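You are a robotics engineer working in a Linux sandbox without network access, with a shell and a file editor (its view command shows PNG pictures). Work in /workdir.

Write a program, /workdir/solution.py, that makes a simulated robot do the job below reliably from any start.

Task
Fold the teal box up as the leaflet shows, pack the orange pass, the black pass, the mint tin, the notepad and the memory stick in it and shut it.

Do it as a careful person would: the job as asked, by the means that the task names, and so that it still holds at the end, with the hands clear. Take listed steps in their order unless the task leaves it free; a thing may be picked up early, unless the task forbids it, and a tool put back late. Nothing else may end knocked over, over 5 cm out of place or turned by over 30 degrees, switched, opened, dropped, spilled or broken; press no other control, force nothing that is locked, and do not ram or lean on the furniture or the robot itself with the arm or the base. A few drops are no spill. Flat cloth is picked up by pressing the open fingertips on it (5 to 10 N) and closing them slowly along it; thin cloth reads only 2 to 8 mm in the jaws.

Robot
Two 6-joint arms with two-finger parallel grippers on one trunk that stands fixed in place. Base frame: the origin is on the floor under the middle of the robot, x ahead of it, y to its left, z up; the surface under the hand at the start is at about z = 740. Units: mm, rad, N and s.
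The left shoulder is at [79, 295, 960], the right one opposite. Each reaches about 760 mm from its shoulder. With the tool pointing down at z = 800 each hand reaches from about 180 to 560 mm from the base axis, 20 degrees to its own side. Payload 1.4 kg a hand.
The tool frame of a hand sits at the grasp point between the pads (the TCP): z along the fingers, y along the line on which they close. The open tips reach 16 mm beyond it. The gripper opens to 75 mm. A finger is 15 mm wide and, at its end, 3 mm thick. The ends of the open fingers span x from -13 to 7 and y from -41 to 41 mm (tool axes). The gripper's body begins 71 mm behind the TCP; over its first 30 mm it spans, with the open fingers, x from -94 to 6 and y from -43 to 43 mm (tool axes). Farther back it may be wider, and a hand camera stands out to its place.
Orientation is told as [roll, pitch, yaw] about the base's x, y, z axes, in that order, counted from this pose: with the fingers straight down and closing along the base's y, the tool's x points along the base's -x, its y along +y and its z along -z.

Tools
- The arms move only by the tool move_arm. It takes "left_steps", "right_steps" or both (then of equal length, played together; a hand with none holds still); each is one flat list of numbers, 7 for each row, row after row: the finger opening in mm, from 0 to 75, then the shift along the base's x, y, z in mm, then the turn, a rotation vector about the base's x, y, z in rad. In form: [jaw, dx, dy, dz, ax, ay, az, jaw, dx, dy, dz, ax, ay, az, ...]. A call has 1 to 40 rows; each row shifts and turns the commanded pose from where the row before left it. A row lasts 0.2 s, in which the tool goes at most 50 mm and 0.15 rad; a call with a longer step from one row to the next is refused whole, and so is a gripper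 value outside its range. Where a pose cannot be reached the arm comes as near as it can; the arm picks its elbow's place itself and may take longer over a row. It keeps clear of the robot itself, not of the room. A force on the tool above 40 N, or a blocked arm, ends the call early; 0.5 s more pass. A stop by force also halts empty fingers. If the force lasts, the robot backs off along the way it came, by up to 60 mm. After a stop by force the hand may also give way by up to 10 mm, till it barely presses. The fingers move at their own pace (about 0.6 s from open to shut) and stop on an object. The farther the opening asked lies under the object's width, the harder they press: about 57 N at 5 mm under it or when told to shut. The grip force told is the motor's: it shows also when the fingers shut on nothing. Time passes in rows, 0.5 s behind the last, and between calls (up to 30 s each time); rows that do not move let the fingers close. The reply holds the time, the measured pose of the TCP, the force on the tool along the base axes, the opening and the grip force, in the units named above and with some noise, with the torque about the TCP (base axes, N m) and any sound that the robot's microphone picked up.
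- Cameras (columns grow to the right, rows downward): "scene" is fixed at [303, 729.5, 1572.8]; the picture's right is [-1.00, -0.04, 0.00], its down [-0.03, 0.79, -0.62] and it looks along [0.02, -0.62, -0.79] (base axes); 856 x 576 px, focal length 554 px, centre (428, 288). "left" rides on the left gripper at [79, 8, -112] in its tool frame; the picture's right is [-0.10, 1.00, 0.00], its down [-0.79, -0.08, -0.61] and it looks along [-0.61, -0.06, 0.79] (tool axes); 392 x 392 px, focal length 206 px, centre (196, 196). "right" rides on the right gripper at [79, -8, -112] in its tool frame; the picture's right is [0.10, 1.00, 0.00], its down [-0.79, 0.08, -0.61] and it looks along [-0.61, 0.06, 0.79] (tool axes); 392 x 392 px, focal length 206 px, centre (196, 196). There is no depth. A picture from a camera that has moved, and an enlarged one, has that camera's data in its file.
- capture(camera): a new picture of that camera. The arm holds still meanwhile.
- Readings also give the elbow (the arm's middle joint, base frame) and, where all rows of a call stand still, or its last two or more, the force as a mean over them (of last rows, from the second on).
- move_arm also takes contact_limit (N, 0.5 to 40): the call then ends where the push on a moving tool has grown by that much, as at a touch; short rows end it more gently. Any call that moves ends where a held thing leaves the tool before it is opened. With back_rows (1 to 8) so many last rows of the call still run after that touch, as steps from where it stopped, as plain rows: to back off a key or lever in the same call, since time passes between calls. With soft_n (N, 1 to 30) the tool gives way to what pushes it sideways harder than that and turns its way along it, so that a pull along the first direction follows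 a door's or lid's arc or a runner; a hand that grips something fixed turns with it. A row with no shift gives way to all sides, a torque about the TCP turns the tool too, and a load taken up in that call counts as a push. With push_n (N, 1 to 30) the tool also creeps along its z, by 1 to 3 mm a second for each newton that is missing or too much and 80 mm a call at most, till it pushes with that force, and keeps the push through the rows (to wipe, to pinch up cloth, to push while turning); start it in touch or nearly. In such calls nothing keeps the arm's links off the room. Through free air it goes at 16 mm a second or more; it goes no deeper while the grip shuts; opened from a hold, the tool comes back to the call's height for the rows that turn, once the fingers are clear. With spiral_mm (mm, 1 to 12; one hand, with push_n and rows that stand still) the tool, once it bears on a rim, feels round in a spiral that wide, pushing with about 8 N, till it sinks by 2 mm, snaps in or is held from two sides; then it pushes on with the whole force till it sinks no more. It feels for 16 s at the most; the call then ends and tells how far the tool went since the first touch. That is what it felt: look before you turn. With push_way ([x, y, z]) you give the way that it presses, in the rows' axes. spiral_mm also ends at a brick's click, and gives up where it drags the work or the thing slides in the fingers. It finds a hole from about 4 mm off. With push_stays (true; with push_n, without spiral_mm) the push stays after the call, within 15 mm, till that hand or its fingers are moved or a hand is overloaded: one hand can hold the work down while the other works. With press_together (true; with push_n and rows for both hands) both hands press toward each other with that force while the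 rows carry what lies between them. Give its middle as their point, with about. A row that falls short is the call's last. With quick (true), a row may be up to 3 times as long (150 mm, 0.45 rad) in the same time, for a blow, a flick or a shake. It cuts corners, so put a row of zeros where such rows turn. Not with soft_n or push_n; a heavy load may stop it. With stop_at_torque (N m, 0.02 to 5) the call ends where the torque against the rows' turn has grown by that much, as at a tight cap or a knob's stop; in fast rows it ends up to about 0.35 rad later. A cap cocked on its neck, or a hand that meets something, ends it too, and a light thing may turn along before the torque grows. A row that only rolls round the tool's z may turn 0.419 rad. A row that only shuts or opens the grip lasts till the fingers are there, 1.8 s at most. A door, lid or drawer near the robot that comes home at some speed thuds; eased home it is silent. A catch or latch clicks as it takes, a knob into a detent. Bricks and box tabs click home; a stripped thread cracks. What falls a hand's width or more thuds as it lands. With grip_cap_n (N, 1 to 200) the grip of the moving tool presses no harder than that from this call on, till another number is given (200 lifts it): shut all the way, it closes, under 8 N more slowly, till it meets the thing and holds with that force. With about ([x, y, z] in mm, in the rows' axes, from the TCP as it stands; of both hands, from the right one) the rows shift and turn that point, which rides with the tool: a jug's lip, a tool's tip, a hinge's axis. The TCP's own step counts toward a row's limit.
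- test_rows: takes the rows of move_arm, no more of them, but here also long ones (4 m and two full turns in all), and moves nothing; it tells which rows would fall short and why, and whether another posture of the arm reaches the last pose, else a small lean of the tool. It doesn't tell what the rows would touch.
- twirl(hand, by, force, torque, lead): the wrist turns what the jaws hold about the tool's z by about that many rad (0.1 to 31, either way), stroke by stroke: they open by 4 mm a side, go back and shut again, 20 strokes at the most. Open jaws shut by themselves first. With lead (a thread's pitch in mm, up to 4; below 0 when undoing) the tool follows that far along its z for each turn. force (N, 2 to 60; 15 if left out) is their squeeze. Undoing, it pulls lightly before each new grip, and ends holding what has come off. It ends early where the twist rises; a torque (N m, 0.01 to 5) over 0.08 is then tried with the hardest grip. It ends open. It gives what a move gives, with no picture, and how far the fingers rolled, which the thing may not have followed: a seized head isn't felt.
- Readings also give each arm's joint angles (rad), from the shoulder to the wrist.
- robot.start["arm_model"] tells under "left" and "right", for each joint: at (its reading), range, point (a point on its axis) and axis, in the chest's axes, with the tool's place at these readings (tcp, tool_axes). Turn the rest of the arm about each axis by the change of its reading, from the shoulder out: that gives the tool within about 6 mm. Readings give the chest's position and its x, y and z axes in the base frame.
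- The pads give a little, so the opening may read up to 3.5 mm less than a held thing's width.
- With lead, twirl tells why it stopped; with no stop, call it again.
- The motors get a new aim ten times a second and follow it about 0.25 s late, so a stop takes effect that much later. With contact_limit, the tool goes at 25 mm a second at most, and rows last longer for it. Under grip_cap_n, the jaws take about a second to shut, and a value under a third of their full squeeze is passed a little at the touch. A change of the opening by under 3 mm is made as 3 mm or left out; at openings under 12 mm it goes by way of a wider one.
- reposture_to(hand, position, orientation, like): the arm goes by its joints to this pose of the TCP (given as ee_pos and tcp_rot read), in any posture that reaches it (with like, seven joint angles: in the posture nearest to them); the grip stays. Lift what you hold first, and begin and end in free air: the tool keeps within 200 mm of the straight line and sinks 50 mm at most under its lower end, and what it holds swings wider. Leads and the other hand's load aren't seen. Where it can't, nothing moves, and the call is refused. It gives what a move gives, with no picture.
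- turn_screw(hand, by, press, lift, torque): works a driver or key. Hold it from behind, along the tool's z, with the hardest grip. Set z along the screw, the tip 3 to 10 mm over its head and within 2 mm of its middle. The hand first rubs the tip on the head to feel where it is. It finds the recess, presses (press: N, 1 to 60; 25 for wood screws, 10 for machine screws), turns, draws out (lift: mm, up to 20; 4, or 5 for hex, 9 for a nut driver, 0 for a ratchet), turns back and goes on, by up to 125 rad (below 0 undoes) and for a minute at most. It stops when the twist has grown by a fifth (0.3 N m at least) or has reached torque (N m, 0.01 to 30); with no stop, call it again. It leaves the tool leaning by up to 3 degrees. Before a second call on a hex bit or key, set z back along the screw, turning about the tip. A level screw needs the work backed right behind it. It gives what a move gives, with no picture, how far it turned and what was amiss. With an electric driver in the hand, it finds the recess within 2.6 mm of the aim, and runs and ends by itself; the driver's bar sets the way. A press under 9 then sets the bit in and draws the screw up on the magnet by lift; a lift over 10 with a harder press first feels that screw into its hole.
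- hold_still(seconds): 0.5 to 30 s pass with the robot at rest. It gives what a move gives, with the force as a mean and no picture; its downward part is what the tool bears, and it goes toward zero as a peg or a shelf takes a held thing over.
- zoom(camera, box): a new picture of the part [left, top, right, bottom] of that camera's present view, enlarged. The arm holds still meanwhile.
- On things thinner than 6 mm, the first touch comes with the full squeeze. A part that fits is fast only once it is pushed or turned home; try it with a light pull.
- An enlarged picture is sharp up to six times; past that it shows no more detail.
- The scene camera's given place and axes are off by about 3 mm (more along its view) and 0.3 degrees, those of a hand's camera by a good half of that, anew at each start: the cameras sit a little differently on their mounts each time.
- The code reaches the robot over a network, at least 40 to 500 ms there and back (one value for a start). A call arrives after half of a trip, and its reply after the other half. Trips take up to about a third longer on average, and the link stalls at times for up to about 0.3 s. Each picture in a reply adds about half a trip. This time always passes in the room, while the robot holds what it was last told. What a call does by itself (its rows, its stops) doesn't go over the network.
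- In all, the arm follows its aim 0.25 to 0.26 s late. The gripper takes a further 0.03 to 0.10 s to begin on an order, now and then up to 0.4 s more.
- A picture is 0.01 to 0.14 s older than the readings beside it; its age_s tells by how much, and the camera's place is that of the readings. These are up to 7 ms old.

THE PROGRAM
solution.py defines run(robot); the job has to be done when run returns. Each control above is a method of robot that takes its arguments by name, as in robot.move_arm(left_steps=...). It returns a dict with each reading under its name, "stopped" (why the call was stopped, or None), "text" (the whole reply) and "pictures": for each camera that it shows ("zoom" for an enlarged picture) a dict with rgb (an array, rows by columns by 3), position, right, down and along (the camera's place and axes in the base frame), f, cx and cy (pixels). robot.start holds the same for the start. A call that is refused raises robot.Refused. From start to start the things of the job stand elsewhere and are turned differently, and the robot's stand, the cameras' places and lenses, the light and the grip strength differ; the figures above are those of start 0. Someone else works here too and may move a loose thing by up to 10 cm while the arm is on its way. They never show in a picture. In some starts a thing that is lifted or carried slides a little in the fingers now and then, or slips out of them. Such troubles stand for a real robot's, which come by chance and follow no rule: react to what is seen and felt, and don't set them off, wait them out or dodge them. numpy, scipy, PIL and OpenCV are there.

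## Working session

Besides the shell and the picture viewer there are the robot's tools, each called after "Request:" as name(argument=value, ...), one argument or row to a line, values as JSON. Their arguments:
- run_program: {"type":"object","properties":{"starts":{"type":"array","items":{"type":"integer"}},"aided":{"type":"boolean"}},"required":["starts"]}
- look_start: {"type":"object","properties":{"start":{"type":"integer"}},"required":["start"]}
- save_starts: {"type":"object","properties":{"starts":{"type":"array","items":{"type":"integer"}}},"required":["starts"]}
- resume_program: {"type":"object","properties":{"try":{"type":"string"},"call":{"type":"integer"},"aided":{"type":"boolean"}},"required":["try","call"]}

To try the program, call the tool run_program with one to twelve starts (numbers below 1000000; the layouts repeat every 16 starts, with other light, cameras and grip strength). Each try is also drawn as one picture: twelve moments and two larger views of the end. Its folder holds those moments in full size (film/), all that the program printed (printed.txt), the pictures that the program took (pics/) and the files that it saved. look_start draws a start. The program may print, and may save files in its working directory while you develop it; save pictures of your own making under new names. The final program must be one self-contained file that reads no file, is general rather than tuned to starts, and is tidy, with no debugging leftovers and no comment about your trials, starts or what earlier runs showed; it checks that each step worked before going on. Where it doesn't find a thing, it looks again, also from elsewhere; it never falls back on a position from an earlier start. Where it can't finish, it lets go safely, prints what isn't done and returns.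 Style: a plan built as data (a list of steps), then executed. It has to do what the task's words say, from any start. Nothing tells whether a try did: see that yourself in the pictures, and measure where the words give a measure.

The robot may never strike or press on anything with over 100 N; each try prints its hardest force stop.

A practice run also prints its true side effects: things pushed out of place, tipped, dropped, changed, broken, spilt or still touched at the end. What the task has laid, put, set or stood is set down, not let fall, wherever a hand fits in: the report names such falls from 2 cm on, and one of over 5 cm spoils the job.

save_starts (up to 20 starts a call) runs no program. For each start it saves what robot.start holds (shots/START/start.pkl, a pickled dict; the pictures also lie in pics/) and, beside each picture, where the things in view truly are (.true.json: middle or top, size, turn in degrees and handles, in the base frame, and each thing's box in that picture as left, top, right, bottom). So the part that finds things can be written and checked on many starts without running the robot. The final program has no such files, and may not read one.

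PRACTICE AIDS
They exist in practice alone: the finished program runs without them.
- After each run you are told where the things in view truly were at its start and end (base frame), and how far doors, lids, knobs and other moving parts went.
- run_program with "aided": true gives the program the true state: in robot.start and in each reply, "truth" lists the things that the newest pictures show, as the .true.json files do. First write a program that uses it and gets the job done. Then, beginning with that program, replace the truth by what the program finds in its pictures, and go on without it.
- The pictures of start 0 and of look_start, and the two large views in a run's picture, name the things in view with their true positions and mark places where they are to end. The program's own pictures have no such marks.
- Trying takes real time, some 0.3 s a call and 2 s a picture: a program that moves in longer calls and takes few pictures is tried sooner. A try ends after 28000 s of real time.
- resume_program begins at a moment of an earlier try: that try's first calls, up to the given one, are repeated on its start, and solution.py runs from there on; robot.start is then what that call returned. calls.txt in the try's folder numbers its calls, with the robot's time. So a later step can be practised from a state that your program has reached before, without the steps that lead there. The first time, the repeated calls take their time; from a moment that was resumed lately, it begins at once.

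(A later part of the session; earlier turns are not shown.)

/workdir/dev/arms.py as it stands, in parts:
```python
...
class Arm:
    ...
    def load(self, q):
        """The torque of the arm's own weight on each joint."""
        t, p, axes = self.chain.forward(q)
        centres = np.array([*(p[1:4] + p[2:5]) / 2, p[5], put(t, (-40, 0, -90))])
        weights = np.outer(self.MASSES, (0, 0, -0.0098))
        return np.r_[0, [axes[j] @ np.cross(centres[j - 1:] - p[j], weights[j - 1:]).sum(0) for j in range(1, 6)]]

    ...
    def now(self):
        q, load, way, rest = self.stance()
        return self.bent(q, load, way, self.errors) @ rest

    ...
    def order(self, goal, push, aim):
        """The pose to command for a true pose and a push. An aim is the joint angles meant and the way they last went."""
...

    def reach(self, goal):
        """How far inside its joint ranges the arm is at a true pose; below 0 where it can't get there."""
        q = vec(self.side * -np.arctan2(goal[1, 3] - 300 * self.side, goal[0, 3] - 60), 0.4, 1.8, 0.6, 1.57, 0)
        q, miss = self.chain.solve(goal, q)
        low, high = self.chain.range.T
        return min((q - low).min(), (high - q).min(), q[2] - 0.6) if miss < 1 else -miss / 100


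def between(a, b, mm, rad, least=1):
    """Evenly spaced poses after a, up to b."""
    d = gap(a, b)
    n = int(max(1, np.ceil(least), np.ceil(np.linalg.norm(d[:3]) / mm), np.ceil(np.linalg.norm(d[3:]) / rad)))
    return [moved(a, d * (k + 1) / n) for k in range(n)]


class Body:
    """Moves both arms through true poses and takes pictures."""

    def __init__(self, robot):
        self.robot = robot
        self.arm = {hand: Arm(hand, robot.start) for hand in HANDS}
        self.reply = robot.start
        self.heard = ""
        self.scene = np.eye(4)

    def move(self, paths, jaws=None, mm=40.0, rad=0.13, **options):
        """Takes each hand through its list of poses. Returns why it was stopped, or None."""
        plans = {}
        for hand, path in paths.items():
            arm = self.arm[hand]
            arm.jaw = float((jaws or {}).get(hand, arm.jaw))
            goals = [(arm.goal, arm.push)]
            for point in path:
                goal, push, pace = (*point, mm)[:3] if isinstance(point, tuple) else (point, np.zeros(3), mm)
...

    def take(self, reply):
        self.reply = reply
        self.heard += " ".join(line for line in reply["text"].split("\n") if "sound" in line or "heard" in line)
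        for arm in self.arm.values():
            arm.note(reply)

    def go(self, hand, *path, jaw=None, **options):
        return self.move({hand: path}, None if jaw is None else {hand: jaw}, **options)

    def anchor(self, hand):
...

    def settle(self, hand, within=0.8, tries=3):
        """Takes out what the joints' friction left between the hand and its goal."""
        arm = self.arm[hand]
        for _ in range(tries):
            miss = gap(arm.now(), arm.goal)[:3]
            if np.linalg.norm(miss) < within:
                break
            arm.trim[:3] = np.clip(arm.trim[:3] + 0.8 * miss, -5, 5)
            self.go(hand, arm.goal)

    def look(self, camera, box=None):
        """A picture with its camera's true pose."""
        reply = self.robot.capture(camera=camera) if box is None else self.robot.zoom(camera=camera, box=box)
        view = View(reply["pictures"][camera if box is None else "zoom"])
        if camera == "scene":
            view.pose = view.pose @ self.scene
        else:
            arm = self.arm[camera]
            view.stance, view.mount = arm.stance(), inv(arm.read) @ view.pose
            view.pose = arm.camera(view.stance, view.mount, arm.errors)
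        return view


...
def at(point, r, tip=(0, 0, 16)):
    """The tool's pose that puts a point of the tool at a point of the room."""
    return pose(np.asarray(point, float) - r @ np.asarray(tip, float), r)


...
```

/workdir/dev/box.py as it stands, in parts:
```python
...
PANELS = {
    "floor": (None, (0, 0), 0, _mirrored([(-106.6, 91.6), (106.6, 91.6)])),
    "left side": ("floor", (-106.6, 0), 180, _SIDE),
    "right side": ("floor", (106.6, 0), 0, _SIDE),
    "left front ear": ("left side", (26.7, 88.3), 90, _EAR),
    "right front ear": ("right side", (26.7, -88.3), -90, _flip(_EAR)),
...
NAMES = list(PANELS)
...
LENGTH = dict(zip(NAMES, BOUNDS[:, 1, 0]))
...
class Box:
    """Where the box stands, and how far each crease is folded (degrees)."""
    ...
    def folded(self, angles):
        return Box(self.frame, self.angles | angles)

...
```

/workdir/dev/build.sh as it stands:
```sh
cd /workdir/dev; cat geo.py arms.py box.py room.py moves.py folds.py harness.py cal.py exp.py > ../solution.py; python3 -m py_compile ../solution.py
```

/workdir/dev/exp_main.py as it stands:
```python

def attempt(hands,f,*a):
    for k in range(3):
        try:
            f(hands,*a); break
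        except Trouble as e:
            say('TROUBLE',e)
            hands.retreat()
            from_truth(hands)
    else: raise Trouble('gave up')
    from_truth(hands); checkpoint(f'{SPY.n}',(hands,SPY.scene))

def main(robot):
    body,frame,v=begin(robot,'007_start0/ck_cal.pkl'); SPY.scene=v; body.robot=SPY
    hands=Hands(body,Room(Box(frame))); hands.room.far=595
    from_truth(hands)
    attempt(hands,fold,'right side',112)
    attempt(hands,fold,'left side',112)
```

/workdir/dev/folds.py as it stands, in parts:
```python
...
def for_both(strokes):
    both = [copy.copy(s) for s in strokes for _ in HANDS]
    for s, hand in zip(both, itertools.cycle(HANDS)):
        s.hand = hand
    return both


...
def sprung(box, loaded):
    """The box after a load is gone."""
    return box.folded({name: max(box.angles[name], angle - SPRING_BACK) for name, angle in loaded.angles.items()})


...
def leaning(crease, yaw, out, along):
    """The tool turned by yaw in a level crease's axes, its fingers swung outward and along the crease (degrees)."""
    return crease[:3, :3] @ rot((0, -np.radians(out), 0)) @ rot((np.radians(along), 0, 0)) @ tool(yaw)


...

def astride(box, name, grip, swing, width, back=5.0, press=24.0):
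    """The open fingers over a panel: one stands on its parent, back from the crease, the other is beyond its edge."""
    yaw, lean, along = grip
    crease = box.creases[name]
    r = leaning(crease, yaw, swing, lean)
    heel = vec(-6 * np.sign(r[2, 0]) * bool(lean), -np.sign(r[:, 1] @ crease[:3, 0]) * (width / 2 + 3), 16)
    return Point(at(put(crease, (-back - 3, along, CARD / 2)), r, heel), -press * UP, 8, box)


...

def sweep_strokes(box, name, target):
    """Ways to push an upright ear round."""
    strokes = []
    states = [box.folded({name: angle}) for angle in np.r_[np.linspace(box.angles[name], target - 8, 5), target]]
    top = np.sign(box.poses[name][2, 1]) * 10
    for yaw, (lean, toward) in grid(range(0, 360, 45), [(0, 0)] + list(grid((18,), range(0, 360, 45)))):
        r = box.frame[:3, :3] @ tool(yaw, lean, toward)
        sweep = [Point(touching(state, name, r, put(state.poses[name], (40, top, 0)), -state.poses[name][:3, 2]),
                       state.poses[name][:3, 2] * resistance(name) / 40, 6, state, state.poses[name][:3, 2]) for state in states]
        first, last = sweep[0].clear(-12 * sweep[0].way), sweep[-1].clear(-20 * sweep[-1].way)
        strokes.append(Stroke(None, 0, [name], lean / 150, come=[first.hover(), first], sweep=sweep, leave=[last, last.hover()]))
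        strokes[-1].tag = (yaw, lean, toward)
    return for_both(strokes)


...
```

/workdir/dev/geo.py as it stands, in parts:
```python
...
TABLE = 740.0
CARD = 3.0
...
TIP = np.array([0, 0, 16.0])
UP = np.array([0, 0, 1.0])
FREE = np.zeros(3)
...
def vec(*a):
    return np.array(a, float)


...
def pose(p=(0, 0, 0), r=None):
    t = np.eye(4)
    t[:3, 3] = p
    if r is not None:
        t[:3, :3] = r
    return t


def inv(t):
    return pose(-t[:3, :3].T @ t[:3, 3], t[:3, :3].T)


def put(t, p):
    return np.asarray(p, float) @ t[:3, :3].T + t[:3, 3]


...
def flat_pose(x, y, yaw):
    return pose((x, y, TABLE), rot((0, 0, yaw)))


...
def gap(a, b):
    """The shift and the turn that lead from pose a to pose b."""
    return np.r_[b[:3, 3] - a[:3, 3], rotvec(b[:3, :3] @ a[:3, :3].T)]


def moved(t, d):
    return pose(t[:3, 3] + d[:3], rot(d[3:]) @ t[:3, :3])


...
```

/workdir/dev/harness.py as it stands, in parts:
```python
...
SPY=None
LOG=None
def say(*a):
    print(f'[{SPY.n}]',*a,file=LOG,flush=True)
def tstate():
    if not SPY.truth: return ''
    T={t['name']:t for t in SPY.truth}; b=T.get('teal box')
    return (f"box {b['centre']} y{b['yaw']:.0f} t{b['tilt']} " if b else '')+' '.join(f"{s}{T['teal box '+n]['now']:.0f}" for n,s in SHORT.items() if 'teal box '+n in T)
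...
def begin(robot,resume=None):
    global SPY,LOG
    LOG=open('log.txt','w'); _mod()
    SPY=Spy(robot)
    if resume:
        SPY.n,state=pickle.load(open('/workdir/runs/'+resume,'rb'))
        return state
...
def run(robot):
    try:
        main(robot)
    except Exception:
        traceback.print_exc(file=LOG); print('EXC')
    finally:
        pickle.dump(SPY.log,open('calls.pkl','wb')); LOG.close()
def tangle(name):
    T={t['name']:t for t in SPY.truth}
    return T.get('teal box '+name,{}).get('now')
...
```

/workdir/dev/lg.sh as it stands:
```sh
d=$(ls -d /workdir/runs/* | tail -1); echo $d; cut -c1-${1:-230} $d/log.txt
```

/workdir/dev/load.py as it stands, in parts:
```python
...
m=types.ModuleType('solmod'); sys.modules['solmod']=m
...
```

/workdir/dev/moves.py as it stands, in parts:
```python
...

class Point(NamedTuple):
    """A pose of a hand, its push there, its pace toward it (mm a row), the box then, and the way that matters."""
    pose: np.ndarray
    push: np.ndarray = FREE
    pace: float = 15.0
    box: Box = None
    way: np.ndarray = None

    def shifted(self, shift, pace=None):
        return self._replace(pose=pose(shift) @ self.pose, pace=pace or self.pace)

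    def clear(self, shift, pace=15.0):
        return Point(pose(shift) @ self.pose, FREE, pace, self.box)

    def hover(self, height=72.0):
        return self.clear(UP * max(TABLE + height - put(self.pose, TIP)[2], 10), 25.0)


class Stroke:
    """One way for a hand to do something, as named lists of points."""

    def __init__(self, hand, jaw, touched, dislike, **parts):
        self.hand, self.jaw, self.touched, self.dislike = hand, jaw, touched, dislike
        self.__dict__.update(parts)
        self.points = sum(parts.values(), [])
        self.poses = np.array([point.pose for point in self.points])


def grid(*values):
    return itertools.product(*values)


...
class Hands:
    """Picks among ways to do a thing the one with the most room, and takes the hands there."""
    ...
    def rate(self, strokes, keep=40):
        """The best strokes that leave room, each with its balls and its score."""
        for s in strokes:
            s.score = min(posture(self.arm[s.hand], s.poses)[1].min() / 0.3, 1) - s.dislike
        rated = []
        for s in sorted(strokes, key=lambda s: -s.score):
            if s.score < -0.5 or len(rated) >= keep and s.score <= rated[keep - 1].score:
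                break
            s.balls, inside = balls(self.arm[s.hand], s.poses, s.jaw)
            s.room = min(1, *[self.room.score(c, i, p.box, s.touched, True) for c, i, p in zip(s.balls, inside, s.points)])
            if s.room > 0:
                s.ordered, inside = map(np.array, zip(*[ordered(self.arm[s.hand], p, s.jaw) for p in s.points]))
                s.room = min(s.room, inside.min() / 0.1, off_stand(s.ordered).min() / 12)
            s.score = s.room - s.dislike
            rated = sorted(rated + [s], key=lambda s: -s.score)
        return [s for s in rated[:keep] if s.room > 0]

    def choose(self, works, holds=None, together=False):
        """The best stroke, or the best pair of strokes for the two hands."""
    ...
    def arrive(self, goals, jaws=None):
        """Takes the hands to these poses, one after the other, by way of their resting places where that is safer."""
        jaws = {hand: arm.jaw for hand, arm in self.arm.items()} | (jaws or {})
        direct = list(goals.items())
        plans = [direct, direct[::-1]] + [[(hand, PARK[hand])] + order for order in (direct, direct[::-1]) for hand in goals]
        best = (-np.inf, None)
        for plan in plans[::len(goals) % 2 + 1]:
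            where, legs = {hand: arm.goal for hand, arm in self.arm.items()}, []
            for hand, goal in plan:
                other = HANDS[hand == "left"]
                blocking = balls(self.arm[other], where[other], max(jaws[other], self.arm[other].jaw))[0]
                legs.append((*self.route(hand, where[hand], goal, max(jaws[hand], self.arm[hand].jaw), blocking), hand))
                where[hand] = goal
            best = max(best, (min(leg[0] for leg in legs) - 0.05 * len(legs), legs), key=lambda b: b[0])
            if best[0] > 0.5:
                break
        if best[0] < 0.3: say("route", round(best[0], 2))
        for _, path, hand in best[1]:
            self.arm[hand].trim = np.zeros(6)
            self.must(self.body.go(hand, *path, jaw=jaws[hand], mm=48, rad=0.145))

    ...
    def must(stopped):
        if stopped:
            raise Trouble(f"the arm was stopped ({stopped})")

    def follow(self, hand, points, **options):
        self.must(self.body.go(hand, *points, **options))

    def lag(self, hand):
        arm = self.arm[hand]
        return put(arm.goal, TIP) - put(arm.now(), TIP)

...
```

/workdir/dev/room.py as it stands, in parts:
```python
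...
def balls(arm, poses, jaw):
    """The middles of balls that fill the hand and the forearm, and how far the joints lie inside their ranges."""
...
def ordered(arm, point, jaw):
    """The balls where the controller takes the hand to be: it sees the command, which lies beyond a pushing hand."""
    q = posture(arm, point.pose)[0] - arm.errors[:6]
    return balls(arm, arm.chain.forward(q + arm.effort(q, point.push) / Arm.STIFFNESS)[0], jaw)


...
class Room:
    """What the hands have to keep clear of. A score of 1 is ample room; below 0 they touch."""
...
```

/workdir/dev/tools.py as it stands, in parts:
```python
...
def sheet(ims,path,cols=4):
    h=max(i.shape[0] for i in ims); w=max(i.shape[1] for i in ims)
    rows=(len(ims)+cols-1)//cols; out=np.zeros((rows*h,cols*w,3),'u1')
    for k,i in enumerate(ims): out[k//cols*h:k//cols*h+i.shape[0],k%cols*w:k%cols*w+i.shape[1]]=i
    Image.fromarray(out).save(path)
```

```bash
cd /workdir/dev; sh lg.sh 170 | head -70
```

```text
/workdir/runs/029_start0
[41] TRUTH box [365.0, -128.0, 741.0] y-2 t0 Ls0 Lf-0 Rf-0 F-0 T-0 I-0 Lw0 Fl0
[41] choose 0.96 right [-90   0 -40  40] 1.00
[41] route 0.27
[43] down 0.0 w 65.2 a -2.7 in [ -8.9 -37.7   5.9] out [ 56.3 -37.7   2.8] F [-5. -2. 27.] box [365.0, -128.0, 741.0] y-2 t0 
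[44] grip 0.3 w 60.8 a -2.8 in [ -9.7 -36.5   4.8] out [ 51.1 -36.2   1.8] F [ 4. -0. 24.] box [366.0, -128.0, 741.0] y-2 t0 
[45] turn 13.8 w 60.5 a 9.1 in [ -7.6 -37.2   4.8] out [ 52.1 -37.2  14.5] F [ 1. -3. 26.] box [366.0, -128.0, 741.0] y-2 t0 
[46] turn 9.5 w 49.3 a 24.5 in [ -3.5 -37.8   4.5] out [ 41.4 -38.   24.9] F [-2. -1. 26.] box [365.0, -128.0, 742.0] y-2 t0 
[47] turn 9.5 w 22.0 a 42.1 in [ -0.6 -38.4   5.9] out [ 15.7 -38.4  20.6] F [-4.  0. 22.] box [366.0, -128.0, 742.0] y-2 t0 
[48] back 9.5 w 68.8 a -2.3 in [ -1.9 -36.4   5.9] out [ 66.8 -37.7   3.1] F [-4. -3. 25.] box [366.0, -128.0, 742.0] y-2 t0 
[49] grip 9.4 w 54.7 a -2.5 in [ -1.4 -36.1   5.8] out [ 53.3 -37.    3.4] F [-0. -2. 24.] box [367.0, -128.0, 742.0] y-2 t0 
[50] turn 23.2 w 54.4 a 10.1 in [ -1.1 -37.8   4.9] out [ 52.5 -38.9  14.4] F [ 2. -1. 24.] box [367.0, -128.0, 741.0] y-2 t0 
[51] turn 38.2 w 49.3 a 26.5 in [  2.6 -37.9   5.4] out [ 46.7 -39.1  27.4] F [ 0. -2. 22.] box [366.0, -128.0, 741.0] y-2 t0 
[52] turn 57.1 w 49.0 a 45.6 in [  3.4 -37.6   6.8] out [ 37.7 -38.9  41.8] F [ 3. -2. 18.] box [366.0, -128.0, 741.0] y-2 t0 
[53] back 20.5 w 62.6 a -1.8 in [ -0.  -36.9   4.8] out [ 62.6 -38.1   2.8] F [ 2. -1. 24.] box [366.0, -128.0, 742.0] y-2 t0 
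[54] grip 20.4 w 48.2 a -1.9 in [  2.  -36.8   5.4] out [ 50.2 -37.5   3.8] F [ 0. -2. 24.] box [367.0, -128.0, 742.0] y-2 t0 
[55] turn 33.5 w 47.9 a 10.9 in [  2.  -38.1   5.1] out [ 49.  -39.1  14.1] F [ 2. -2. 24.] box [367.0, -128.0, 742.0] y-2 t0 
[56] turn 49.8 w 47.5 a 26.9 in [  2.4 -38.    5.4] out [ 44.7 -39.   26.9] F [ 1. -2. 23.] box [367.0, -128.0, 742.0] y-2 t0 
[57] turn 69.0 w 46.1 a 45.9 in [  3.1 -38.    7.1] out [ 35.2 -38.9  40.1] F [ 1. -1. 20.] box [367.0, -128.0, 741.0] y-2 t0 
[58] back 30.0 w 56.2 a -1.9 in [ -0.4 -36.9   5. ] out [ 55.7 -38.2   3.2] F [ 0. -2. 24.] box [367.0, -128.0, 742.0] y-2 t0 
[59] grip 31.7 w 43.9 a -1.8 in [  0.3 -36.5   4.8] out [ 44.1 -36.8   3.4] F [ 4. -2. 22.] box [367.0, -128.0, 742.0] y-2 t0 
[60] turn 49.9 w 40.3 a 10.7 in [  1.6 -37.9   4.8] out [ 41.2 -37.9  12.3] F [ 1. -1. 24.] box [367.0, -128.0, 742.0] y-2 t0 
[61] turn 66.7 w 38.9 a 26.4 in [  2.2 -37.9   5.3] out [ 37.  -38.   22.6] F [-1. -2. 23.] box [367.0, -128.0, 742.0] y-2 t0 
[62] turn 115.9 w 14.4 a 43.6 in [  2.  -40.1   6.4] out [ 12.5 -40.1  16.3] F [ 1.  1. 20.] box [367.0, -128.0, 741.0] y-2 t0 
[63] back 14.3 w 52.9 a -1.5 in [ -1.  -36.9   5.7] out [ 51.8 -37.6   4.2] F [-1. -1. 25.] box [367.0, -128.0, 742.0] y-2 t0 
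[64] grip 14.9 w 52.6 a -1.0 in [ -1.8 -37.    4.9] out [ 50.8 -37.6   4. ] F [ 2. -3. 23.] box [367.0, -128.0, 742.0] y-2 t0 
[65] turn 27.3 w 52.2 a 10.9 in [  0.2 -38.3   5. ] out [ 51.5 -39.2  14.8] F [ 1. -1. 24.] box [367.0, -128.0, 742.0] y-2 t0 
[66] turn 42.8 w 48.6 a 27.0 in [  2.9 -38.5   5.3] out [ 46.2 -39.3  27.3] F [-0. -3. 22.] box [367.0, -128.0, 742.0] y-2 t0 
[67] turn 61.3 w 48.2 a 45.7 in [  3.1 -38.3   6.4] out [ 36.8 -39.3  40.9] F [ 1.  0. 20.] box [367.0, -128.0, 742.0] y-2 t0 
[68] back 34.1 w 60.1 a -1.8 in [  0.3 -37.    5.6] out [ 60.3 -38.2   3.6] F [-1. -3. 25.] box [367.0, -128.0, 742.0] y-2 t0 
[69] pinch 34.6 w 59.8 a 2.9 in [-14.6 -37.3   2.6] out [ 45.1 -38.2   5.6] F [7. 2. 1.] box [359.0, -124.0, 741.0] y-3 t0 
[70] over 34.6 w 59.8 a 24.3 in [-15.3 -36.9   2.4] out [ 39.2 -37.9  27. ] F [ 2. -1.  8.] box [358.0, -124.0, 741.0] y-4 t0 
[71] ease 34.6 w 60.1 a 6.7 in [-22.  -38.4   1.5] out [ 37.7 -38.9   8.5] F [-4. -1.  3.] box [355.0, -124.0, 741.0] y-4 t0 
[72] left 39.7 w 34.9 a 0.1 in [-17.  -41.1  81.2] out [ 17.9 -40.9  81.3] F [ 4.  2. -0.] box [346.0, -123.0, 742.0] y-5 t0 
[73] TRUTH box [346.0, -123.0, 742.0] y-5 t0 Ls0 Rs40 Lf0 Rf-0 Rb0 F-0 T0 I0 B-0
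[73] CHECKPOINT 73
[73] TROUBLE no room for the hands
[76] anchor left [-0.5  0.2 -0.3] 
[77] anchor right [ 0.1 -0.2  0.1] 
[78] TRUTH box [346.0, -123.0, 742.0] y-5 t0 Ls0 Rs40 Lf0 Rf-0 Rb0 F-0 T0 I0 B-0
[78] TROUBLE no room for the hands
[81] anchor left [-0.1 -0.1 -0.1] 
[82] anchor right [-0.1 -0.3  0.1] 
[83] TRUTH box [346.0, -123.0, 742.0] y-5 t0 Ls0 Rs40 Lf0 Rf-0 Rb0 F-0 T0 I0 B-0
[83] TROUBLE no room for the hands
[86] anchor left [-0.1 -0.1  0.1] 
[87] anchor right [-0.1 -0.4 -0.3] 
[88] TRUTH box [346.0, -123.0, 742.0] y-5 t0 Ls0 Rs40 Lf0 Rf-0 Rb0 F-0 T0 I0 B-0
Traceback (most recent call last):
  File "solution.py", line 1123, in run
    main(robot)
    ~~~~^^^^^^^
  File "solution.py", line 1213, in main
    attempt(hands,fold,'left side',112)
    ~~~~~~~^^^^^^^^^^^^^^^^^^^^^^^^^^^^
  File "solution.py", line 1205, in attempt
    else: raise Trouble('gave up')
          ^^^^^^^^^^^^^^^^^^^^^^^^
solmod.Trouble: gave up
```

```bash
cd /workdir/dev; cp exp.py exp_main.py; cat > exp.py <<'E'

def main(robot):
    body,frame,v=begin(robot,'007_start0/ck_cal.pkl'); SPY.scene=v; body.robot=SPY; SPY.n=62
    L={n:kw for n,name,kw,r in pickle.load(open('/workdir/runs/029_start0/calls.pkl','rb'))}
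    rows=np.array(L[63]['right_steps']).reshape(-1,7)
    say(rows.round(1).tolist())
    for k,row in enumerate(rows):
        if k in (0,2,4,6): SPY.capture(camera='right')
        r=SPY.move_arm(right_steps=row.tolist())
        say(tangle('right side'),r['right_grip_width'],r['right_grip_force'],r['right_ee_pos'],r['right_contact_force'],tstate()[:30])
E
sh build.sh
```

```text
(no output)
```

Request:
resume_program(
  try="runs/029_start0",
  call=62,
  aided=true,
)

```text
start 0: the program ran to its end; ended at 101 s after 14 calls; force stops 0; side effects: welcome is still touched; welcome right side is still touched; picture: runs/030_start0/film.png
truly, at the start (base frame, mm): teal box middle [365.0, -128.0, 741.0], turned -2.0 degrees; orange pass middle [271.0, -389.0, 748.0], turned -129.0 degrees; teal box inside top [365.0, -126.0, 743.0], turned -2.0 degrees; black pass middle [449.0, -418.0, 748.0], turned 164.0 degrees; mint tin middle [298.0, 353.0, 749.0], turned -4.0 degrees; notepad middle [403.0, 476.0, 749.0], turned -64.0 degrees; memory stick middle [384.0, 349.0, 749.0], turned 103.0 degrees; teal box lid flap middle [379.0, 212.0, 741.0], turned to 0.0 degrees (shut 90.0, open 0.0); teal box lid middle [374.0, 104.0, 741.0], turned to 0.0 degrees (shut 90.0, open 0.0); teal box right lid wing middle [497.0, 102.0, 741.0], turned to 0.0 degrees (shut 90.0, open 0.0); teal box left lid wing middle [252.0, 112.0, 741.0], turned to 0.0 degrees (shut 90.0, open 0.0); teal box left side middle [232.0, -122.0, 741.0], turned to 0.0 degrees (shut 90.0, open 0.0); teal box left back ear middle [237.0, -5.0, 741.0], turned to 0.0 degrees (shut 90.0, open 0.0); teal box back wall middle [370.0, -9.0, 741.0], turned to -0.0 degrees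 (shut 90.0, open 0.0); teal box left front ear middle [227.0, -239.0, 741.0], turned to -0.0 degrees (shut 90.0, open 0.0); teal box right back ear middle [502.0, -16.0, 741.0], turned to 0.0 degrees (shut 90.0, open 0.0)
truly, at the end (base frame, mm): teal box middle [367.0, -128.0, 742.0], turned -2.0 degrees; orange pass middle [271.0, -389.0, 748.0], turned -129.0 degrees; teal box inside top [367.0, -126.0, 743.0], turned -2.0 degrees; black pass middle [449.0, -418.0, 748.0], turned 164.0 degrees; mint tin middle [298.0, 353.0, 749.0], turned -4.0 degrees; notepad middle [403.0, 476.0, 749.0], turned -64.0 degrees; memory stick middle [384.0, 349.0, 749.0], turned 103.0 degrees; teal box right side middle [500.0, -133.0, 747.0], turned to 10.8 degrees (shut 90.0, open 0.0); teal box right front ear middle [495.0, -251.0, 746.0], turned to 0.0 degrees (shut 90.0, open 0.0); teal box front wall middle [362.0, -246.0, 742.0], turned to 0.0 degrees (shut 90.0, open 0.0); teal box right back ear middle [504.0, -16.0, 746.0], turned to 0.0 degrees (shut 90.0, open 0.0); teal box wall top middle [361.0, -276.0, 742.0], turned to 0.0 degrees (shut 90.0, open 0.0); teal box inner wall middle [360.0, -306.0, 742.0], turned to 0.0 degrees (shut 90.0, open 0.0); teal box back wall middle [372.0, -10.0, 742.0], turned to 0.0 degrees (shut 90.0, open 0.0); teal box left side middle [234.0, -123.0, 742.0], turned to 0.0 degrees (shut 90.0, open 0.0); teal box right lid wing middle [499.0, 102.0, 742.0], turned to 0.0 degrees (shut 90.0, open 0.0)
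truly, parts that move: teal box lid flap turns from 90 (shut) to 0 (open) degrees: 0 at the start, 0 to 0 on the way, 0 at the end; teal box lid turns from 90 (shut) to 0 (open) degrees: 0 at the start, 0 to 0 on the way, 0 at the end; teal box right lid wing turns from 90 (shut) to 0 (open) degrees: 0 at the start, 0 to 0 on the way, 0 at the end; teal box left lid wing turns from 90 (shut) to 0 (open) degrees: 0 at the start, 0 to 0 on the way, 0 at the end; teal box left side turns from 90 (shut) to 0 (open) degrees: 0 at the start, 0 to 0 on the way, 0 at the end; teal box left back ear turns from 90 (shut) to 0 (open) degrees: 0 at the start, 0 to 0 on the way, 0 at the end; teal box back wall turns from 90 (shut) to 0 (open) degrees: -0 at the start, -0 to -0 on the way, 0 at the end; teal box left front ear turns from 90 (shut) to 0 (open) degrees: -0 at the start, -0 to -0 on the way, 0 at the end
```

```bash
cd /workdir/dev; sh lg.sh 600 | head -30; cat pics.py; ls $(ls -d ../runs/* | tail -1)
```

```text
/workdir/runs/030_start0
[62] [[51.9, 11.3, 2.2, 6.5, 0.0, -0.0, -0.0], [51.9, 0.5, -0.9, 0.2, 0.0, 0.0, -0.0], [51.9, 9.3, 2.4, 7.8, 0.0, 0.1, -0.0], [51.9, 7.9, 1.5, 2.3, 0.0, 0.1, -0.0], [51.9, 10.4, 2.0, 3.6, 0.0, 0.1, -0.0], [51.9, 11.3, 2.0, 2.9, 0.0, 0.0, -0.0], [51.9, 11.9, 2.0, 1.6, 0.0, 0.0, -0.0], [51.9, 12.6, 1.9, 0.5, 0.0, 0.0, -0.0], [51.9, 15.2, 2.3, -1.3, 0.0, 0.1, -0.0], [51.9, 15.0, 2.1, -2.8, 0.0, 0.1, -0.0]]
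[64] 59.7 51.1 0.2 [471.8, -169.5, 750.5] [-2.1, -1.9, 19.5] box [367.0, -128.0, 742.0] y-2
[65] 59.5 51.1 0.0 [472.6, -171.1, 750.4] [-1.3, -1.2, 20.3] box [367.0, -128.0, 742.0] y-2
[67] 53.2 51.5 0.1 [473.4, -170.3, 750.1] [-4.1, -2.5, 22.7] box [367.0, -128.0, 742.0] y-2
[68] 46.0 51.8 0.2 [475.8, -172.9, 750.5] [-3.1, -1.0, 20.8] box [367.0, -128.0, 742.0] y-2
[70] 40.3 52.2 0.1 [476.4, -172.1, 749.1] [-4.0, -1.9, 24.4] box [367.0, -128.0, 742.0] y-2
[71] 34.8 52.6 0.6 [479.4, -171.7, 752.1] [-4.3, -1.6, 24.4] box [367.0, -128.0, 742.0] y-2
[73] 29.1 52.9 1.9 [480.9, -171.4, 751.5] [-1.8, -1.4, 25.0] box [367.0, -128.0, 742.0] y-2
[74] 23.9 52.9 3.6 [484.3, -172.8, 752.9] [-1.8, -1.2, 25.4] box [367.0, -128.0, 742.0] y-2
[75] 17.6 53.3 4.8 [487.4, -170.9, 753.8] [-1.3, -1.7, 24.8] box [367.0, -128.0, 742.0] y-2
[76] 10.8 53.6 6.0 [490.2, -170.9, 753.6] [-1.7, -1.8, 24.5] box [367.0, -128.0, 742.0] y-2
import sys,glob,os
from tools import *
d=glob.glob(f'/workdir/runs/{sys.argv[1]}*')[0]
a=int(sys.argv[2]); b=int(sys.argv[3]) if len(sys.argv)>3 else 9999
cols=int(sys.argv[4]) if len(sys.argv)>4 else 3
kinds=sys.argv[5].split(',') if len(sys.argv)>5 else ['zoom','scene','left','right']
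ims=[]
for f in sorted(glob.glob(d+'/m_*.jpg'),key=lambda f:int(os.path.basename(f).split('_')[1])):
    _,n,k=os.path.basename(f)[:-4].split('_')
    if a<=int(n)<=b and k in kinds:
        im=np.array(Image.open(f).convert('RGB')); im=(255*(im/255.)**.7).astype('u1')
        im=cv2.resize(im,(int(im.shape[1]*340/im.shape[0]),340),interpolation=cv2.INTER_AREA); cv2.putText(im,n,(3,18),0,.6,(255,0,0),2); ims.append(im)
sheet(ims[:12],'/tmp/a.png',cols); print(len(ims))
calls.pkl
calls.txt
film
film.png
log.txt
m_63_right.jpg
m_66_right.jpg
m_69_right.jpg
m_72_right.jpg
pics
printed.txt
solution.py
```

```bash
cd /workdir/dev; python3 - <<'E'
from tools import *
import glob
ims=[]
for f in sorted(glob.glob('/workdir/runs/030_start0/m_*right.jpg')):
    im=np.array(Image.open(f).convert('RGB')); im=(255*(im/255.)**.55).astype('u1')
    im=cv2.resize(im[130:350,70:320],None,fx=2.2,fy=2.2,interpolation=cv2.INTER_CUBIC); ims.append(im)
sheet(ims,'/tmp/a.png',2)
E
```

```text
(no output)
```

View /tmp/a.png

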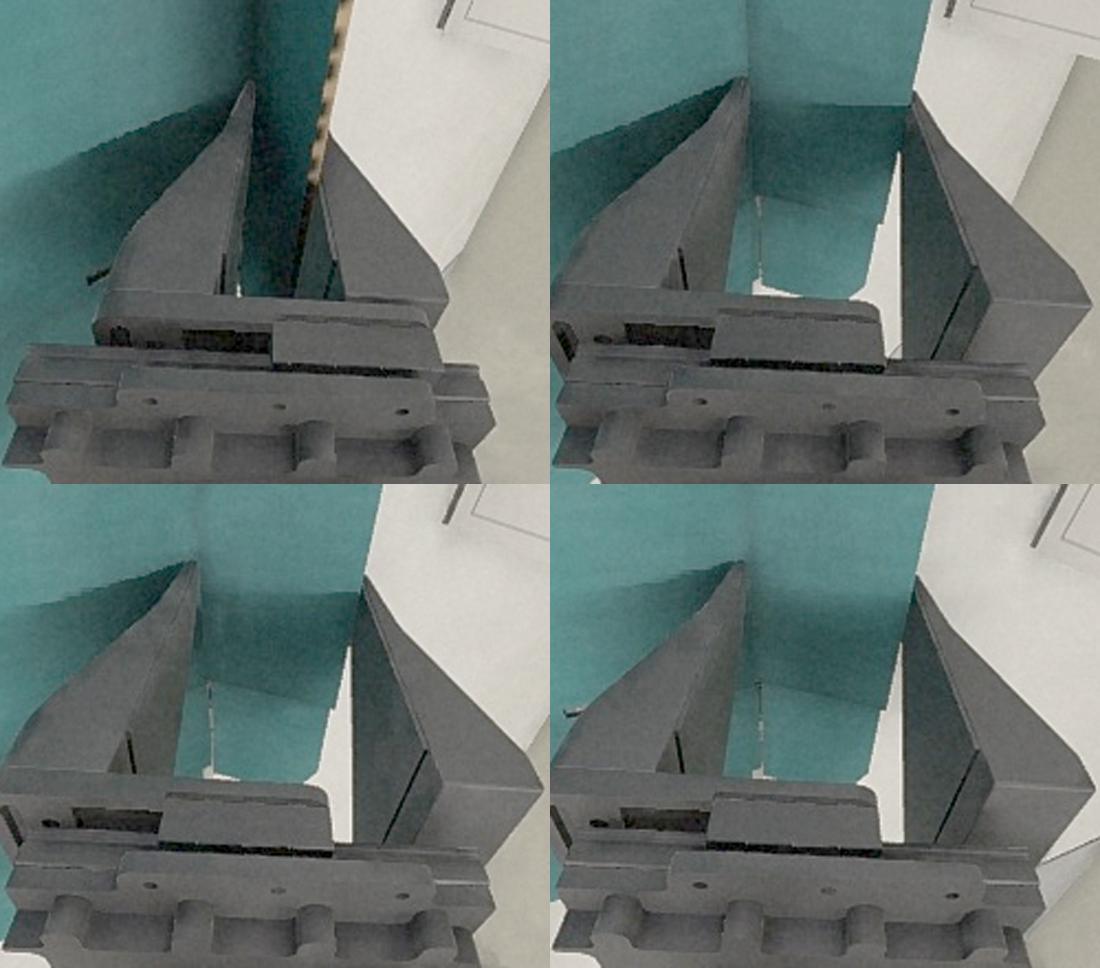

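```bash
cd /workdir/dev; cp exp_main.py exp.py; python3 - <<'E'
s=open('moves.py').read()
a=s.index('class Point'); b=s.index('class Stroke')
s=s[:a]+s[b:]
s=s.replace('''            s.balls, inside = balls(self.arm[s.hand], s.poses, s.jaw)
''','''            s.balls, inside = map(np.array, zip(*[balls(self.arm[s.hand], p.pose, p.jaw or s.jaw) for p in s.points]))
''')
s=s.replace("ordered(self.arm[s.hand], p, s.jaw)","ordered(self.arm[s.hand], p, p.jaw or s.jaw)")
open('moves.py','w').write(s)
s=open('arms.py').read()
s=s.replace('''class Body:''','''class Point(NamedTuple):
    """A pose of a hand, its push there, its pace toward it (mm a row), the box then, the way that matters, and the jaws."""
    pose: np.ndarray
    push: np.ndarray = FREE
    pace: float = 15.0
    box: object = None
    way: np.ndarray = None
    jaw: float = None

    def shifted(self, shift, pace=None):
        return self._replace(pose=pose(shift) @ self.pose, pace=pace or self.pace)

    def clear(self, shift, pace=15.0):
        return self._replace(pose=pose(shift) @ self.pose, push=FREE, pace=pace)

    def hover(self, height=72.0):
        return self.clear(UP * max(TABLE + height - put(self.pose, TIP)[2], 10), 25.0)


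class Body:''')
a=s.index('    def move(self, paths'); b=s.index('    def take(self')
s=s[:a]+'''    def move(self, paths, **options):
        """Takes each hand through its list of points. Returns why it was stopped, or None."""
        plans = {hand: self.arm[hand].plan(path) for hand, path in paths.items()}
        count = max(map(len, plans.values()))
        for first in range(0, count, 40):
            chunks = {hand: [self.arm[hand].state()] + (plan + plan[-1:] * count)[first:min(first + 40, count)]
                      for hand, plan in plans.items()}
            self.take(self.robot.move_arm(**options, **{
                hand + "_steps": [round(float(x), 5) for a, b in zip(chunk, chunk[1:]) for x in (b[3], *gap(a[0], b[0]))]
                for hand, chunk in chunks.items()}))
            for hand, chunk in chunks.items():
                arm = self.arm[hand]
                short = re.search(hand + r" hand out of reach.*?row (\\d+)", self.reply["text"])
                arm.told, arm.goal, arm.push, arm.jaw = chunk[int(short[1]) - 1 if short else -1]
                if self.reply["stopped"]:
                    line = [(p, b[3]) for a, b in zip(chunk, chunk[1:]) for p in between(a[0], b[0], 0.5, 0.004)]
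                    arm.told, arm.jaw = min(line, key=lambda p: np.linalg.norm(gap(p[0], arm.read) * (1, 1, 1, 100, 100, 100)))
                    arm.trim, arm.push, arm.aim = np.zeros(6), FREE, None
                    arm.goal = moved(arm.now(), gap(arm.read, arm.told))
            if self.reply["stopped"] or "out of reach" in self.reply["text"]:
                say("STOP", self.reply["stopped"], [l[:5]+l[l.find("can:")+4:] for l in self.reply["text"].split("\\n") if "out of reach" in l])
                return self.reply["stopped"] or "out of reach"
        return None

'''+s[b:]
s=s.replace('''    def reach(self, goal):''','''    def state(self):
        return self.told, self.goal, self.push, self.jaw

    def plan(self, points):
        """The states after each row of a move through these points."""
        states = [self.state()]
        self.aim = self.aim or (self.q, self.way)
        for point in points:
            _, last, before, jaw = states[-1]
            jaw = jaw if point.jaw is None else float(np.clip(point.jaw, 0, 75))
            steps = between(last, point.pose, point.pace, 0.14, np.linalg.norm(point.push - before) / min(point.pace / 2, 4))
            for k, goal in enumerate(steps):
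                push = before + (point.push - before) * (k + 1) / len(steps)
                order, self.aim = self.order(moved(goal, self.trim), push, self.aim)
                states += [(step, goal, push, jaw) for step in between(states[-1][0], order, 48, 0.148)]
        return states[1:]

    def reach(self, goal):''')
s=s.replace('''    def go(self, hand, *path, jaw=None, **options):
        return self.move({hand: path}, None if jaw is None else {hand: jaw}, **options)
''','''    def go(self, hand, *path, **options):
        return self.move({hand: [p if isinstance(p, Point) else Point(p, pace=45) for p in path]}, **options)
''')
a=s.index('    def settle('); b=s.index('    def look(')
s=s[:a]+s[b:]
open('arms.py','w').write(s)
s=open('moves.py').read()
s=s.replace("self.must(self.body.go(hand, *path, jaw=jaws[hand], mm=48, rad=0.145))","self.follow(hand, [Point(step, pace=48, jaw=jaws[hand]) for step in path])")
open('moves.py','w').write(s)

s=open('folds.py').read()
a=s.index('def astride'); b=s.index('def sweep_strokes')
s=s[:a]+'''def astride(box, name, grip, swing, width, back=8.0, press=24.0, thrust=0.0, jaw=None):
    """The open fingers over a panel: one stands on its parent, back from the crease, the other is beyond its edge."""
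    yaw, lean, along = grip
    crease = box.creases[name]
    r = leaning(crease, yaw, swing, lean)
    heel = vec(-6 * np.sign(r[2, 0]) * bool(lean), -np.sign(r[:, 1] @ crease[:3, 0]) * (width / 2 + 3), 16)
    return Point(at(put(crease, (-back - 3, along, CARD / 2)), r, heel), -press * UP - thrust * crease[:3, 0], 8, box, None, jaw)


def fold_strokes(box, name, target):
    strokes, width = [], LENGTH[name] + 16
    touched = [n for n in NAMES if name in (n, PANELS[n][0])] + [PANELS[name][0]]
    for grip, swing in grid(grid((-90, 90), (-12, 0, 12), (-40, 0, 40)), (30, 42)):
        first, last = astride(box, name, grip, -2, width), astride(box.folded({name: 90}), name, grip, 0, 30, 13, jaw=30)
        turn = [astride(box.folded({name: swing}), name, grip, swing, width - 8, thrust=8),
                astride(box.folded({name: target}), name, grip, target - 90, 3, 1.5, 10, jaw=3)]
        strokes.append(Stroke(None, width, touched, abs(grip[1]) / 30 + abs(grip[2]) / 1000 + (42 - swing) / 40,
                              come=[first.hover(), first.clear(9 * UP), first.clear(FREE, 3), first], turn=turn, leave=[last.hover(80)]))
        strokes[-1].grip, strokes[-1].swing, strokes[-1].tag = grip, swing, (*grip, swing)
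    return for_both(strokes)


def fold(hands, name, target, squeeze=16):
    box = hands.room.box
    work = hands.choose(fold_strokes(box, name, target))
    hand, arm, angle = work.hand, hands.arm[work.hand], box.angles[name]
    place = lambda swing, width, **more: astride(box, name, work.grip, swing, width, **more)
    def rep(what):
        t = inv(box.creases[name]) @ arm.now()
        s = np.sign(t[0, 1])
        say(what, tangle(name), 'w', arm.width, 'a', np.degrees(np.arctan2(t[0, 2], -t[2, 2])).round(1), 'in', put(t, (0, -s * arm.width / 2, 16)),
            'out', put(t, (0, s * arm.width / 2, 16))[[0,2]], 'F', arm.force.round(), tstate()[4:30])
    hands.arrive({hand: work.poses[0]}, {hand: work.jaw})
    hands.follow(hand, work.come[1:2])
    for k in range(6):
        width = 8 + LENGTH[name] * np.cos(np.radians(angle)) * (angle < 45)
        hands.follow(hand, work.come[2:] + [place(-2, width, thrust=6, jaw=0)] + [place(-2, width, thrust=8)] * 5, grip_cap_n=squeeze)
        rep('grip')
        if arm.width < 18:
            break
        width, swing = arm.width, 27 if angle < 5 else work.swing
        hands.follow(hand, [place(a, width, thrust=8, jaw=width - 5) for a in np.linspace(-2, swing, 6)[1:]])
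        rep('turn')
        angle += swing - 18
        hands.follow(hand, [place(swing, width, press=5), place(swing, width + 5, press=3, jaw=width + 5)] + [place(swing, width + 5, press=0)] * 2
                     + [place(swing, width + 5).clear(7 * UP), place(swing, work.jaw, jaw=work.jaw).clear(7 * UP)]
                     + [place(a, work.jaw).clear(7 * UP) for a in (swing / 2, -2)])
        rep('back')
    hands.follow(hand, [place(0, 3, back=1.5, press=6)] * 3, grip_cap_n=25)
    rep('pinch')
    shift = -hands.lag(hand) * (1, 1, 0)
    hands.follow(hand, [place(a, 3, back=1.5, press=10).shifted(shift) for a in (10, target - 90)])
    rep('over')
    last = place(0, 30, back=15, jaw=30).clear(6 * UP + shift)
    hands.follow(hand, [place(4, 3, back=1.5, press=0).shifted(shift)])
    rep('ease')
    hands.follow(hand, [place(4, 3, back=1.5, jaw=14).clear(shift)] * 2 + [last, last.hover(80)])
    rep('left')
    hands.room.box = sprung(box, box.folded({name: target}))


'''+s[b:]
open('folds.py','w').write(s)
s=open('exp.py').read()
s=s.replace("    attempt(hands,fold,'right side',112)\n","    attempt(hands,slide,flat_pose(397,-110,np.radians(-2)))\n    attempt(hands,fold,'right side',112)\n")
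s=s.replace("for k in range(3):","for k in range(2):")
open('exp.py','w').write(s)
s=open('harness.py').read()
s=s.replace("traceback.print_exc(file=LOG); print('EXC')","LOG.write(''.join(traceback.format_exc().splitlines(True)[-6:])); print('EXC')")
open('harness.py','w').write(s)
E
sh build.sh; cat > plan_test.py <<'E'
from load import *
m.say=lambda *a: print(*a,end=' | ')
n,(body,frame,v)=pickle.load(open('/workdir/runs/007_start0/ck_cal.pkl','rb'))
for x in (375,390,405,420):
  for y in (-110,0,120):
    h=Hands(body,Room(Box(flat_pose(x,y,0))))
    print(x,y,end=': ')
    for name in ('right side','left side'):
        try: h.choose(fold_strokes(h.room.box,name,112))
        except Trouble: print('none',end=' | ')
    print()
E
time python3 plan_test.py
```

```text
375 -110: choose 0.74 right [-90   0 -40  42] 0.78 | choose 0.39 right [-90   0  40  42] 0.43 | 
375 0: choose -0.02 left [90  0 40 42] 0.02 | choose 0.18 right [-90   0   0  30] 0.48 | 
375 120: choose 0.88 left [90  0 40 42] 0.92 | choose -0.09 left [ 90 -12   0  42] 0.31 | 
390 -110: choose 0.11 right [-90  12 -40  42] 0.55 | choose 0.7 right [-90   0   0  30] 1.00 | 
390 0: choose -0.12 left [ 90 -12  40  42] 0.32 | choose 0.52 left [90  0  0 30] 0.82 | 
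390 120: choose 0.91 left [90  0 40 42] 0.95 | choose 0.68 left [ 90   0 -40  42] 0.72 | 
405 -110: none | choose 0.66 right [-90   0  40  30] 1.00 | 
405 0: none | choose 0.66 left [ 90   0 -40  30] 1.00 | 
405 120: choose 0.66 left [90  0 40 42] 0.70 | choose 0.7 left [90  0  0 30] 1.00 | 
420 -110: none | choose 0.57 right [-90   0  40  30] 0.91 | 
420 0: none | choose 0.49 left [ 90   0 -40  30] 0.83 | 
420 120: choose 0.07 left [ 90 -12  40  42] 0.51 | choose 0.7 left [90  0  0 30] 1.00 | 
real	0m4.720s
user	0m3.809s
sys	0m0.150s
```

```bash
cd /workdir/dev; sed -i 's/flat_pose(397,-110/flat_pose(384,-125/' exp.py; sh build.sh
```

```text
(no output)
```

Request:
resume_program(
  try="runs/007_start0",
  call=40,
  aided=true,
)

```text
start 0: the program ran to its end; ended at 148 s after 37 calls; force stops 0; side effects: none; picture: runs/031_start0/film.png
truly, at the start (base frame, mm): teal box middle [365.0, -128.0, 741.0], turned -2.0 degrees; orange pass middle [271.0, -389.0, 748.0], turned -129.0 degrees; teal box inside top [365.0, -126.0, 743.0], turned -2.0 degrees; black pass middle [449.0, -418.0, 748.0], turned 164.0 degrees; mint tin middle [298.0, 353.0, 749.0], turned -4.0 degrees; notepad middle [403.0, 476.0, 749.0], turned -64.0 degrees; memory stick middle [384.0, 349.0, 749.0], turned 103.0 degrees; teal box lid flap middle [379.0, 212.0, 741.0], turned to 0.0 degrees (shut 90.0, open 0.0); teal box lid middle [374.0, 104.0, 741.0], turned to 0.0 degrees (shut 90.0, open 0.0); teal box right lid wing middle [497.0, 102.0, 741.0], turned to 0.0 degrees (shut 90.0, open 0.0); teal box left lid wing middle [252.0, 112.0, 741.0], turned to 0.0 degrees (shut 90.0, open 0.0); teal box left side middle [232.0, -122.0, 741.0],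 turned to 0.0 degrees (shut 90.0, open 0.0); teal box left back ear middle [237.0, -5.0, 741.0], turned to 0.0 degrees (shut 90.0, open 0.0); teal box back wall middle [370.0, -9.0, 741.0], turned to -0.0 degrees (shut 90.0, open 0.0); teal box left front ear middle [227.0, -239.0, 741.0], turned to -0.0 degrees (shut 90.0, open 0.0); teal box right back ear middle [502.0, -16.0, 741.0], turned to 0.0 degrees (shut 90.0, open 0.0)
truly, at the end (base frame, mm): teal box middle [370.0, -136.0, 742.0], turned -2.0 degrees; orange pass middle [271.0, -389.0, 748.0], turned -129.0 degrees; teal box inside top [371.0, -134.0, 743.0], turned -2.0 degrees; black pass middle [449.0, -418.0, 748.0], turned 164.0 degrees; mint tin middle [298.0, 353.0, 749.0], turned -4.0 degrees; notepad middle [403.0, 476.0, 749.0], turned -64.0 degrees; memory stick middle [384.0, 349.0, 749.0], turned 103.0 degrees; teal box lid middle [380.0, 95.0, 742.0], turned to -0.2 degrees (shut 90.0, open 0.0); teal box right lid wing middle [503.0, 93.0, 742.0], turned to 0.1 degrees (shut 90.0, open 0.0); teal box right back ear middle [495.0, -24.0, 765.0], turned to -0.7 degrees (shut 90.0, open 0.0); teal box back wall middle [376.0, -18.0, 742.0], turned to 0.1 degrees (shut 90.0, open 0.0); teal box right side middle [489.0, -141.0, 765.0], turned to 62.2 degrees (shut 90.0, open 0.0); teal box lid flap middle [385.0, 203.0, 742.0], turned to 0.4 degrees (shut 90.0, open 0.0); teal box right front ear middle [484.0, -259.0, 765.0], turned to -0.6 degrees (shut 90.0, open 0.0); teal box left lid wing middle [258.0, 104.0, 742.0], turned to 0.4 degrees (shut 90.0, open 0.0); teal box front wall middle [365.0, -254.0, 742.0], turned to 0.1 degrees (shut 90.0, open 0.0)
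truly, parts that move: teal box lid flap turns from 90 (shut) to 0 (open) degrees: 0 at the start, 0 to 0.5 on the way, 0.4 at the end; teal box lid turns from 90 (shut) to 0 (open) degrees: 0 at the start, -0.2 to 0 on the way, -0.2 at the end; teal box right lid wing turns from 90 (shut) to 0 (open) degrees: 0 at the start, 0 to 0.1 on the way, 0.1 at the end; teal box left lid wing turns from 90 (shut) to 0 (open) degrees: 0 at the start, 0 to 0.4 on the way, 0.4 at the end; teal box left side turns from 90 (shut) to 0 (open) degrees: 0 at the start, 0 to 0 on the way, 0 at the end; teal box left back ear turns from 90 (shut) to 0 (open) degrees: 0 at the start, 0 to 0 on the way, 0 at the end; teal box back wall turns from 90 (shut) to 0 (open) degrees: -0 at the start, -0.1 to 0.1 on the way, 0.1 at the end; teal box left front ear turns from 90 (shut) to 0 (open) degrees: -0 at the start, -0 to -0 on the way, 0 at the end
EXC
```

```bash
cd /workdir/dev; sh lg.sh 150 | head -60
```

```text
/workdir/runs/031_start0
[41] TRUTH box [365.0, -128.0, 741.0] y-2 t0 Ls0 Lf-0 Rf-0 F-0 T-0 I-0 Lw0 Fl0
[41] choose 1.0 right [-30 -40 -90   0   0] 1.00 left [ 60 -30 -90   0   0] 1.00
[41] route 0.22
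[47] TRUTH box [385.0, -124.0, 742.0] y-2 t0 Ls0 Lf0 Rb0 F0 T0 B-0 Lid0 Rw0 Fl0
[47] CHECKPOINT 47
[47] choose 0.64 right [-90   0 -40  42] 0.68
[50] grip 0.4 w 62.3 a -2.2 in [-10.3 -34.3   6.3] out [51.9  3.9] F [ 8. -1. 25.] [387.0, -125.0, 741.0] y-2
[51] turn 36.1 w 59.0 a 27.8 in [ -8.4 -35.1   3.3] out [43.8 30.8] F [ 4. -2. 26.] [387.0, -125.0, 741.0] y-2
[52] back 14.1 w 67.3 a -2.2 in [ -9.6 -40.7   8. ] out [57.6  5.5] F [-8. -2.  0.] [386.0, -125.0, 742.0] y-2
[53] grip 14.9 w 59.8 a -2.3 in [-11.1 -36.6   3.2] out [48.6  0.8] F [ 4. -2. 24.] [387.0, -125.0, 741.0] y-2
[54] turn 66.5 w 54.0 a 43.6 in [ -7.6 -36.7   4.7] out [31.5 41.9] F [ 5. -1. 23.] [387.0, -125.0, 741.0] y-2
[55] back 31.9 w 68.8 a -2.0 in [-11.  -41.3   8.3] out [57.7  5.9] F [-8. -2.  0.] [385.0, -125.0, 742.0] y-3
[56] grip 46.5 w 43.2 a -3.8 in [-12.3 -36.5   2.1] out [30.8 -0.8] F [ 2. -3. 26.] [386.0, -125.0, 741.0] y-3
[57] turn 97.5 w 36.0 a 43.2 in [ -9.4 -37.1   4.7] out [16.8 29.4] F [ 4. -3. 25.] [386.0, -125.0, 741.0] y-3
[58] back 49.8 w 68.0 a -2.0 in [ -9.8 -40.5   8.7] out [58.1  6.3] F [-8. -1.  1.] [376.0, -122.0, 742.0] y-4
[59] grip 61.5 w 24.8 a -0.8 in [-10.8 -37.3   5.5] out [14.   5.2] F [10. -3. 24.] [377.0, -122.0, 742.0] y-4
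[60] turn 108.0 w 20.5 a 43.2 in [-10.6 -36.8   5. ] out [ 4.3 19. ] F [ 9.  1. 23.] [377.0, -122.0, 741.0] y-4
[61] back 57.6 w 68.8 a -2.4 in [-10.5 -40.3   7.6] out [58.3  4.7] F [-10.  -1.   1.] [377.0, -122.0, 742.0] y-4
[62] grip 58.4 w 28.1 a -0.6 in [-11.1 -36.9   5.4] out [17.   5.1] F [12. -3. 26.] [377.0, -122.0, 742.0] y-4
[63] STOP stopped in row 10 (right hand): the arm was blocked (hand on something outside); the commanded pose is now the measured one []
[63] TROUBLE the arm was stopped (stopped in row 10 (right hand): the arm was blocked (hand on something outside); the commanded pose is now the measu
[66] anchor left [-0.1  0.   0.2] 
[67] anchor right [-0.1  0.3  0. ] 
[68] TRUTH box [381.0, -131.0, 742.0] y-3 t0 Rs60 Rf-0 Rb-0 F0 B0 Lid-0 Lw0 Rw0 Fl0
[68] choose 0.88 right [-90   0 -40  42] 0.92
[71] grip 68.1 w 29.9 a -0.6 in [-11.9 -36.7   3.4] out [18.   3.1] F [ 6. -2. 25.] [382.0, -131.0, 741.0] y-3
[72] STOP stopped in row 10 (right hand): the arm was blocked (hand on something outside); the commanded pose is now the measured one []
[72] TROUBLE the arm was stopped (stopped in row 10 (right hand): the arm was blocked (hand on something outside); the commanded pose is now the measu
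[75] anchor left [-0.6 -0.4  0.6] 
[76] anchor right [ 0.1 -0.3  0.1] 
[77] TRUTH box [370.0, -136.0, 742.0] y-2 t0 Rs62 Rf-1 Rb-1 F0 B0 Lid-0 Lw0 Rw0 Fl0
    attempt(hands,fold,'right side',112)
    ~~~~~~~^^^^^^^^^^^^^^^^^^^^^^^^^^^^^
  File "solution.py", line 1198, in attempt
    else: raise Trouble('gave up')
          ^^^^^^^^^^^^^^^^^^^^^^^^
solmod.Trouble: gave up
```

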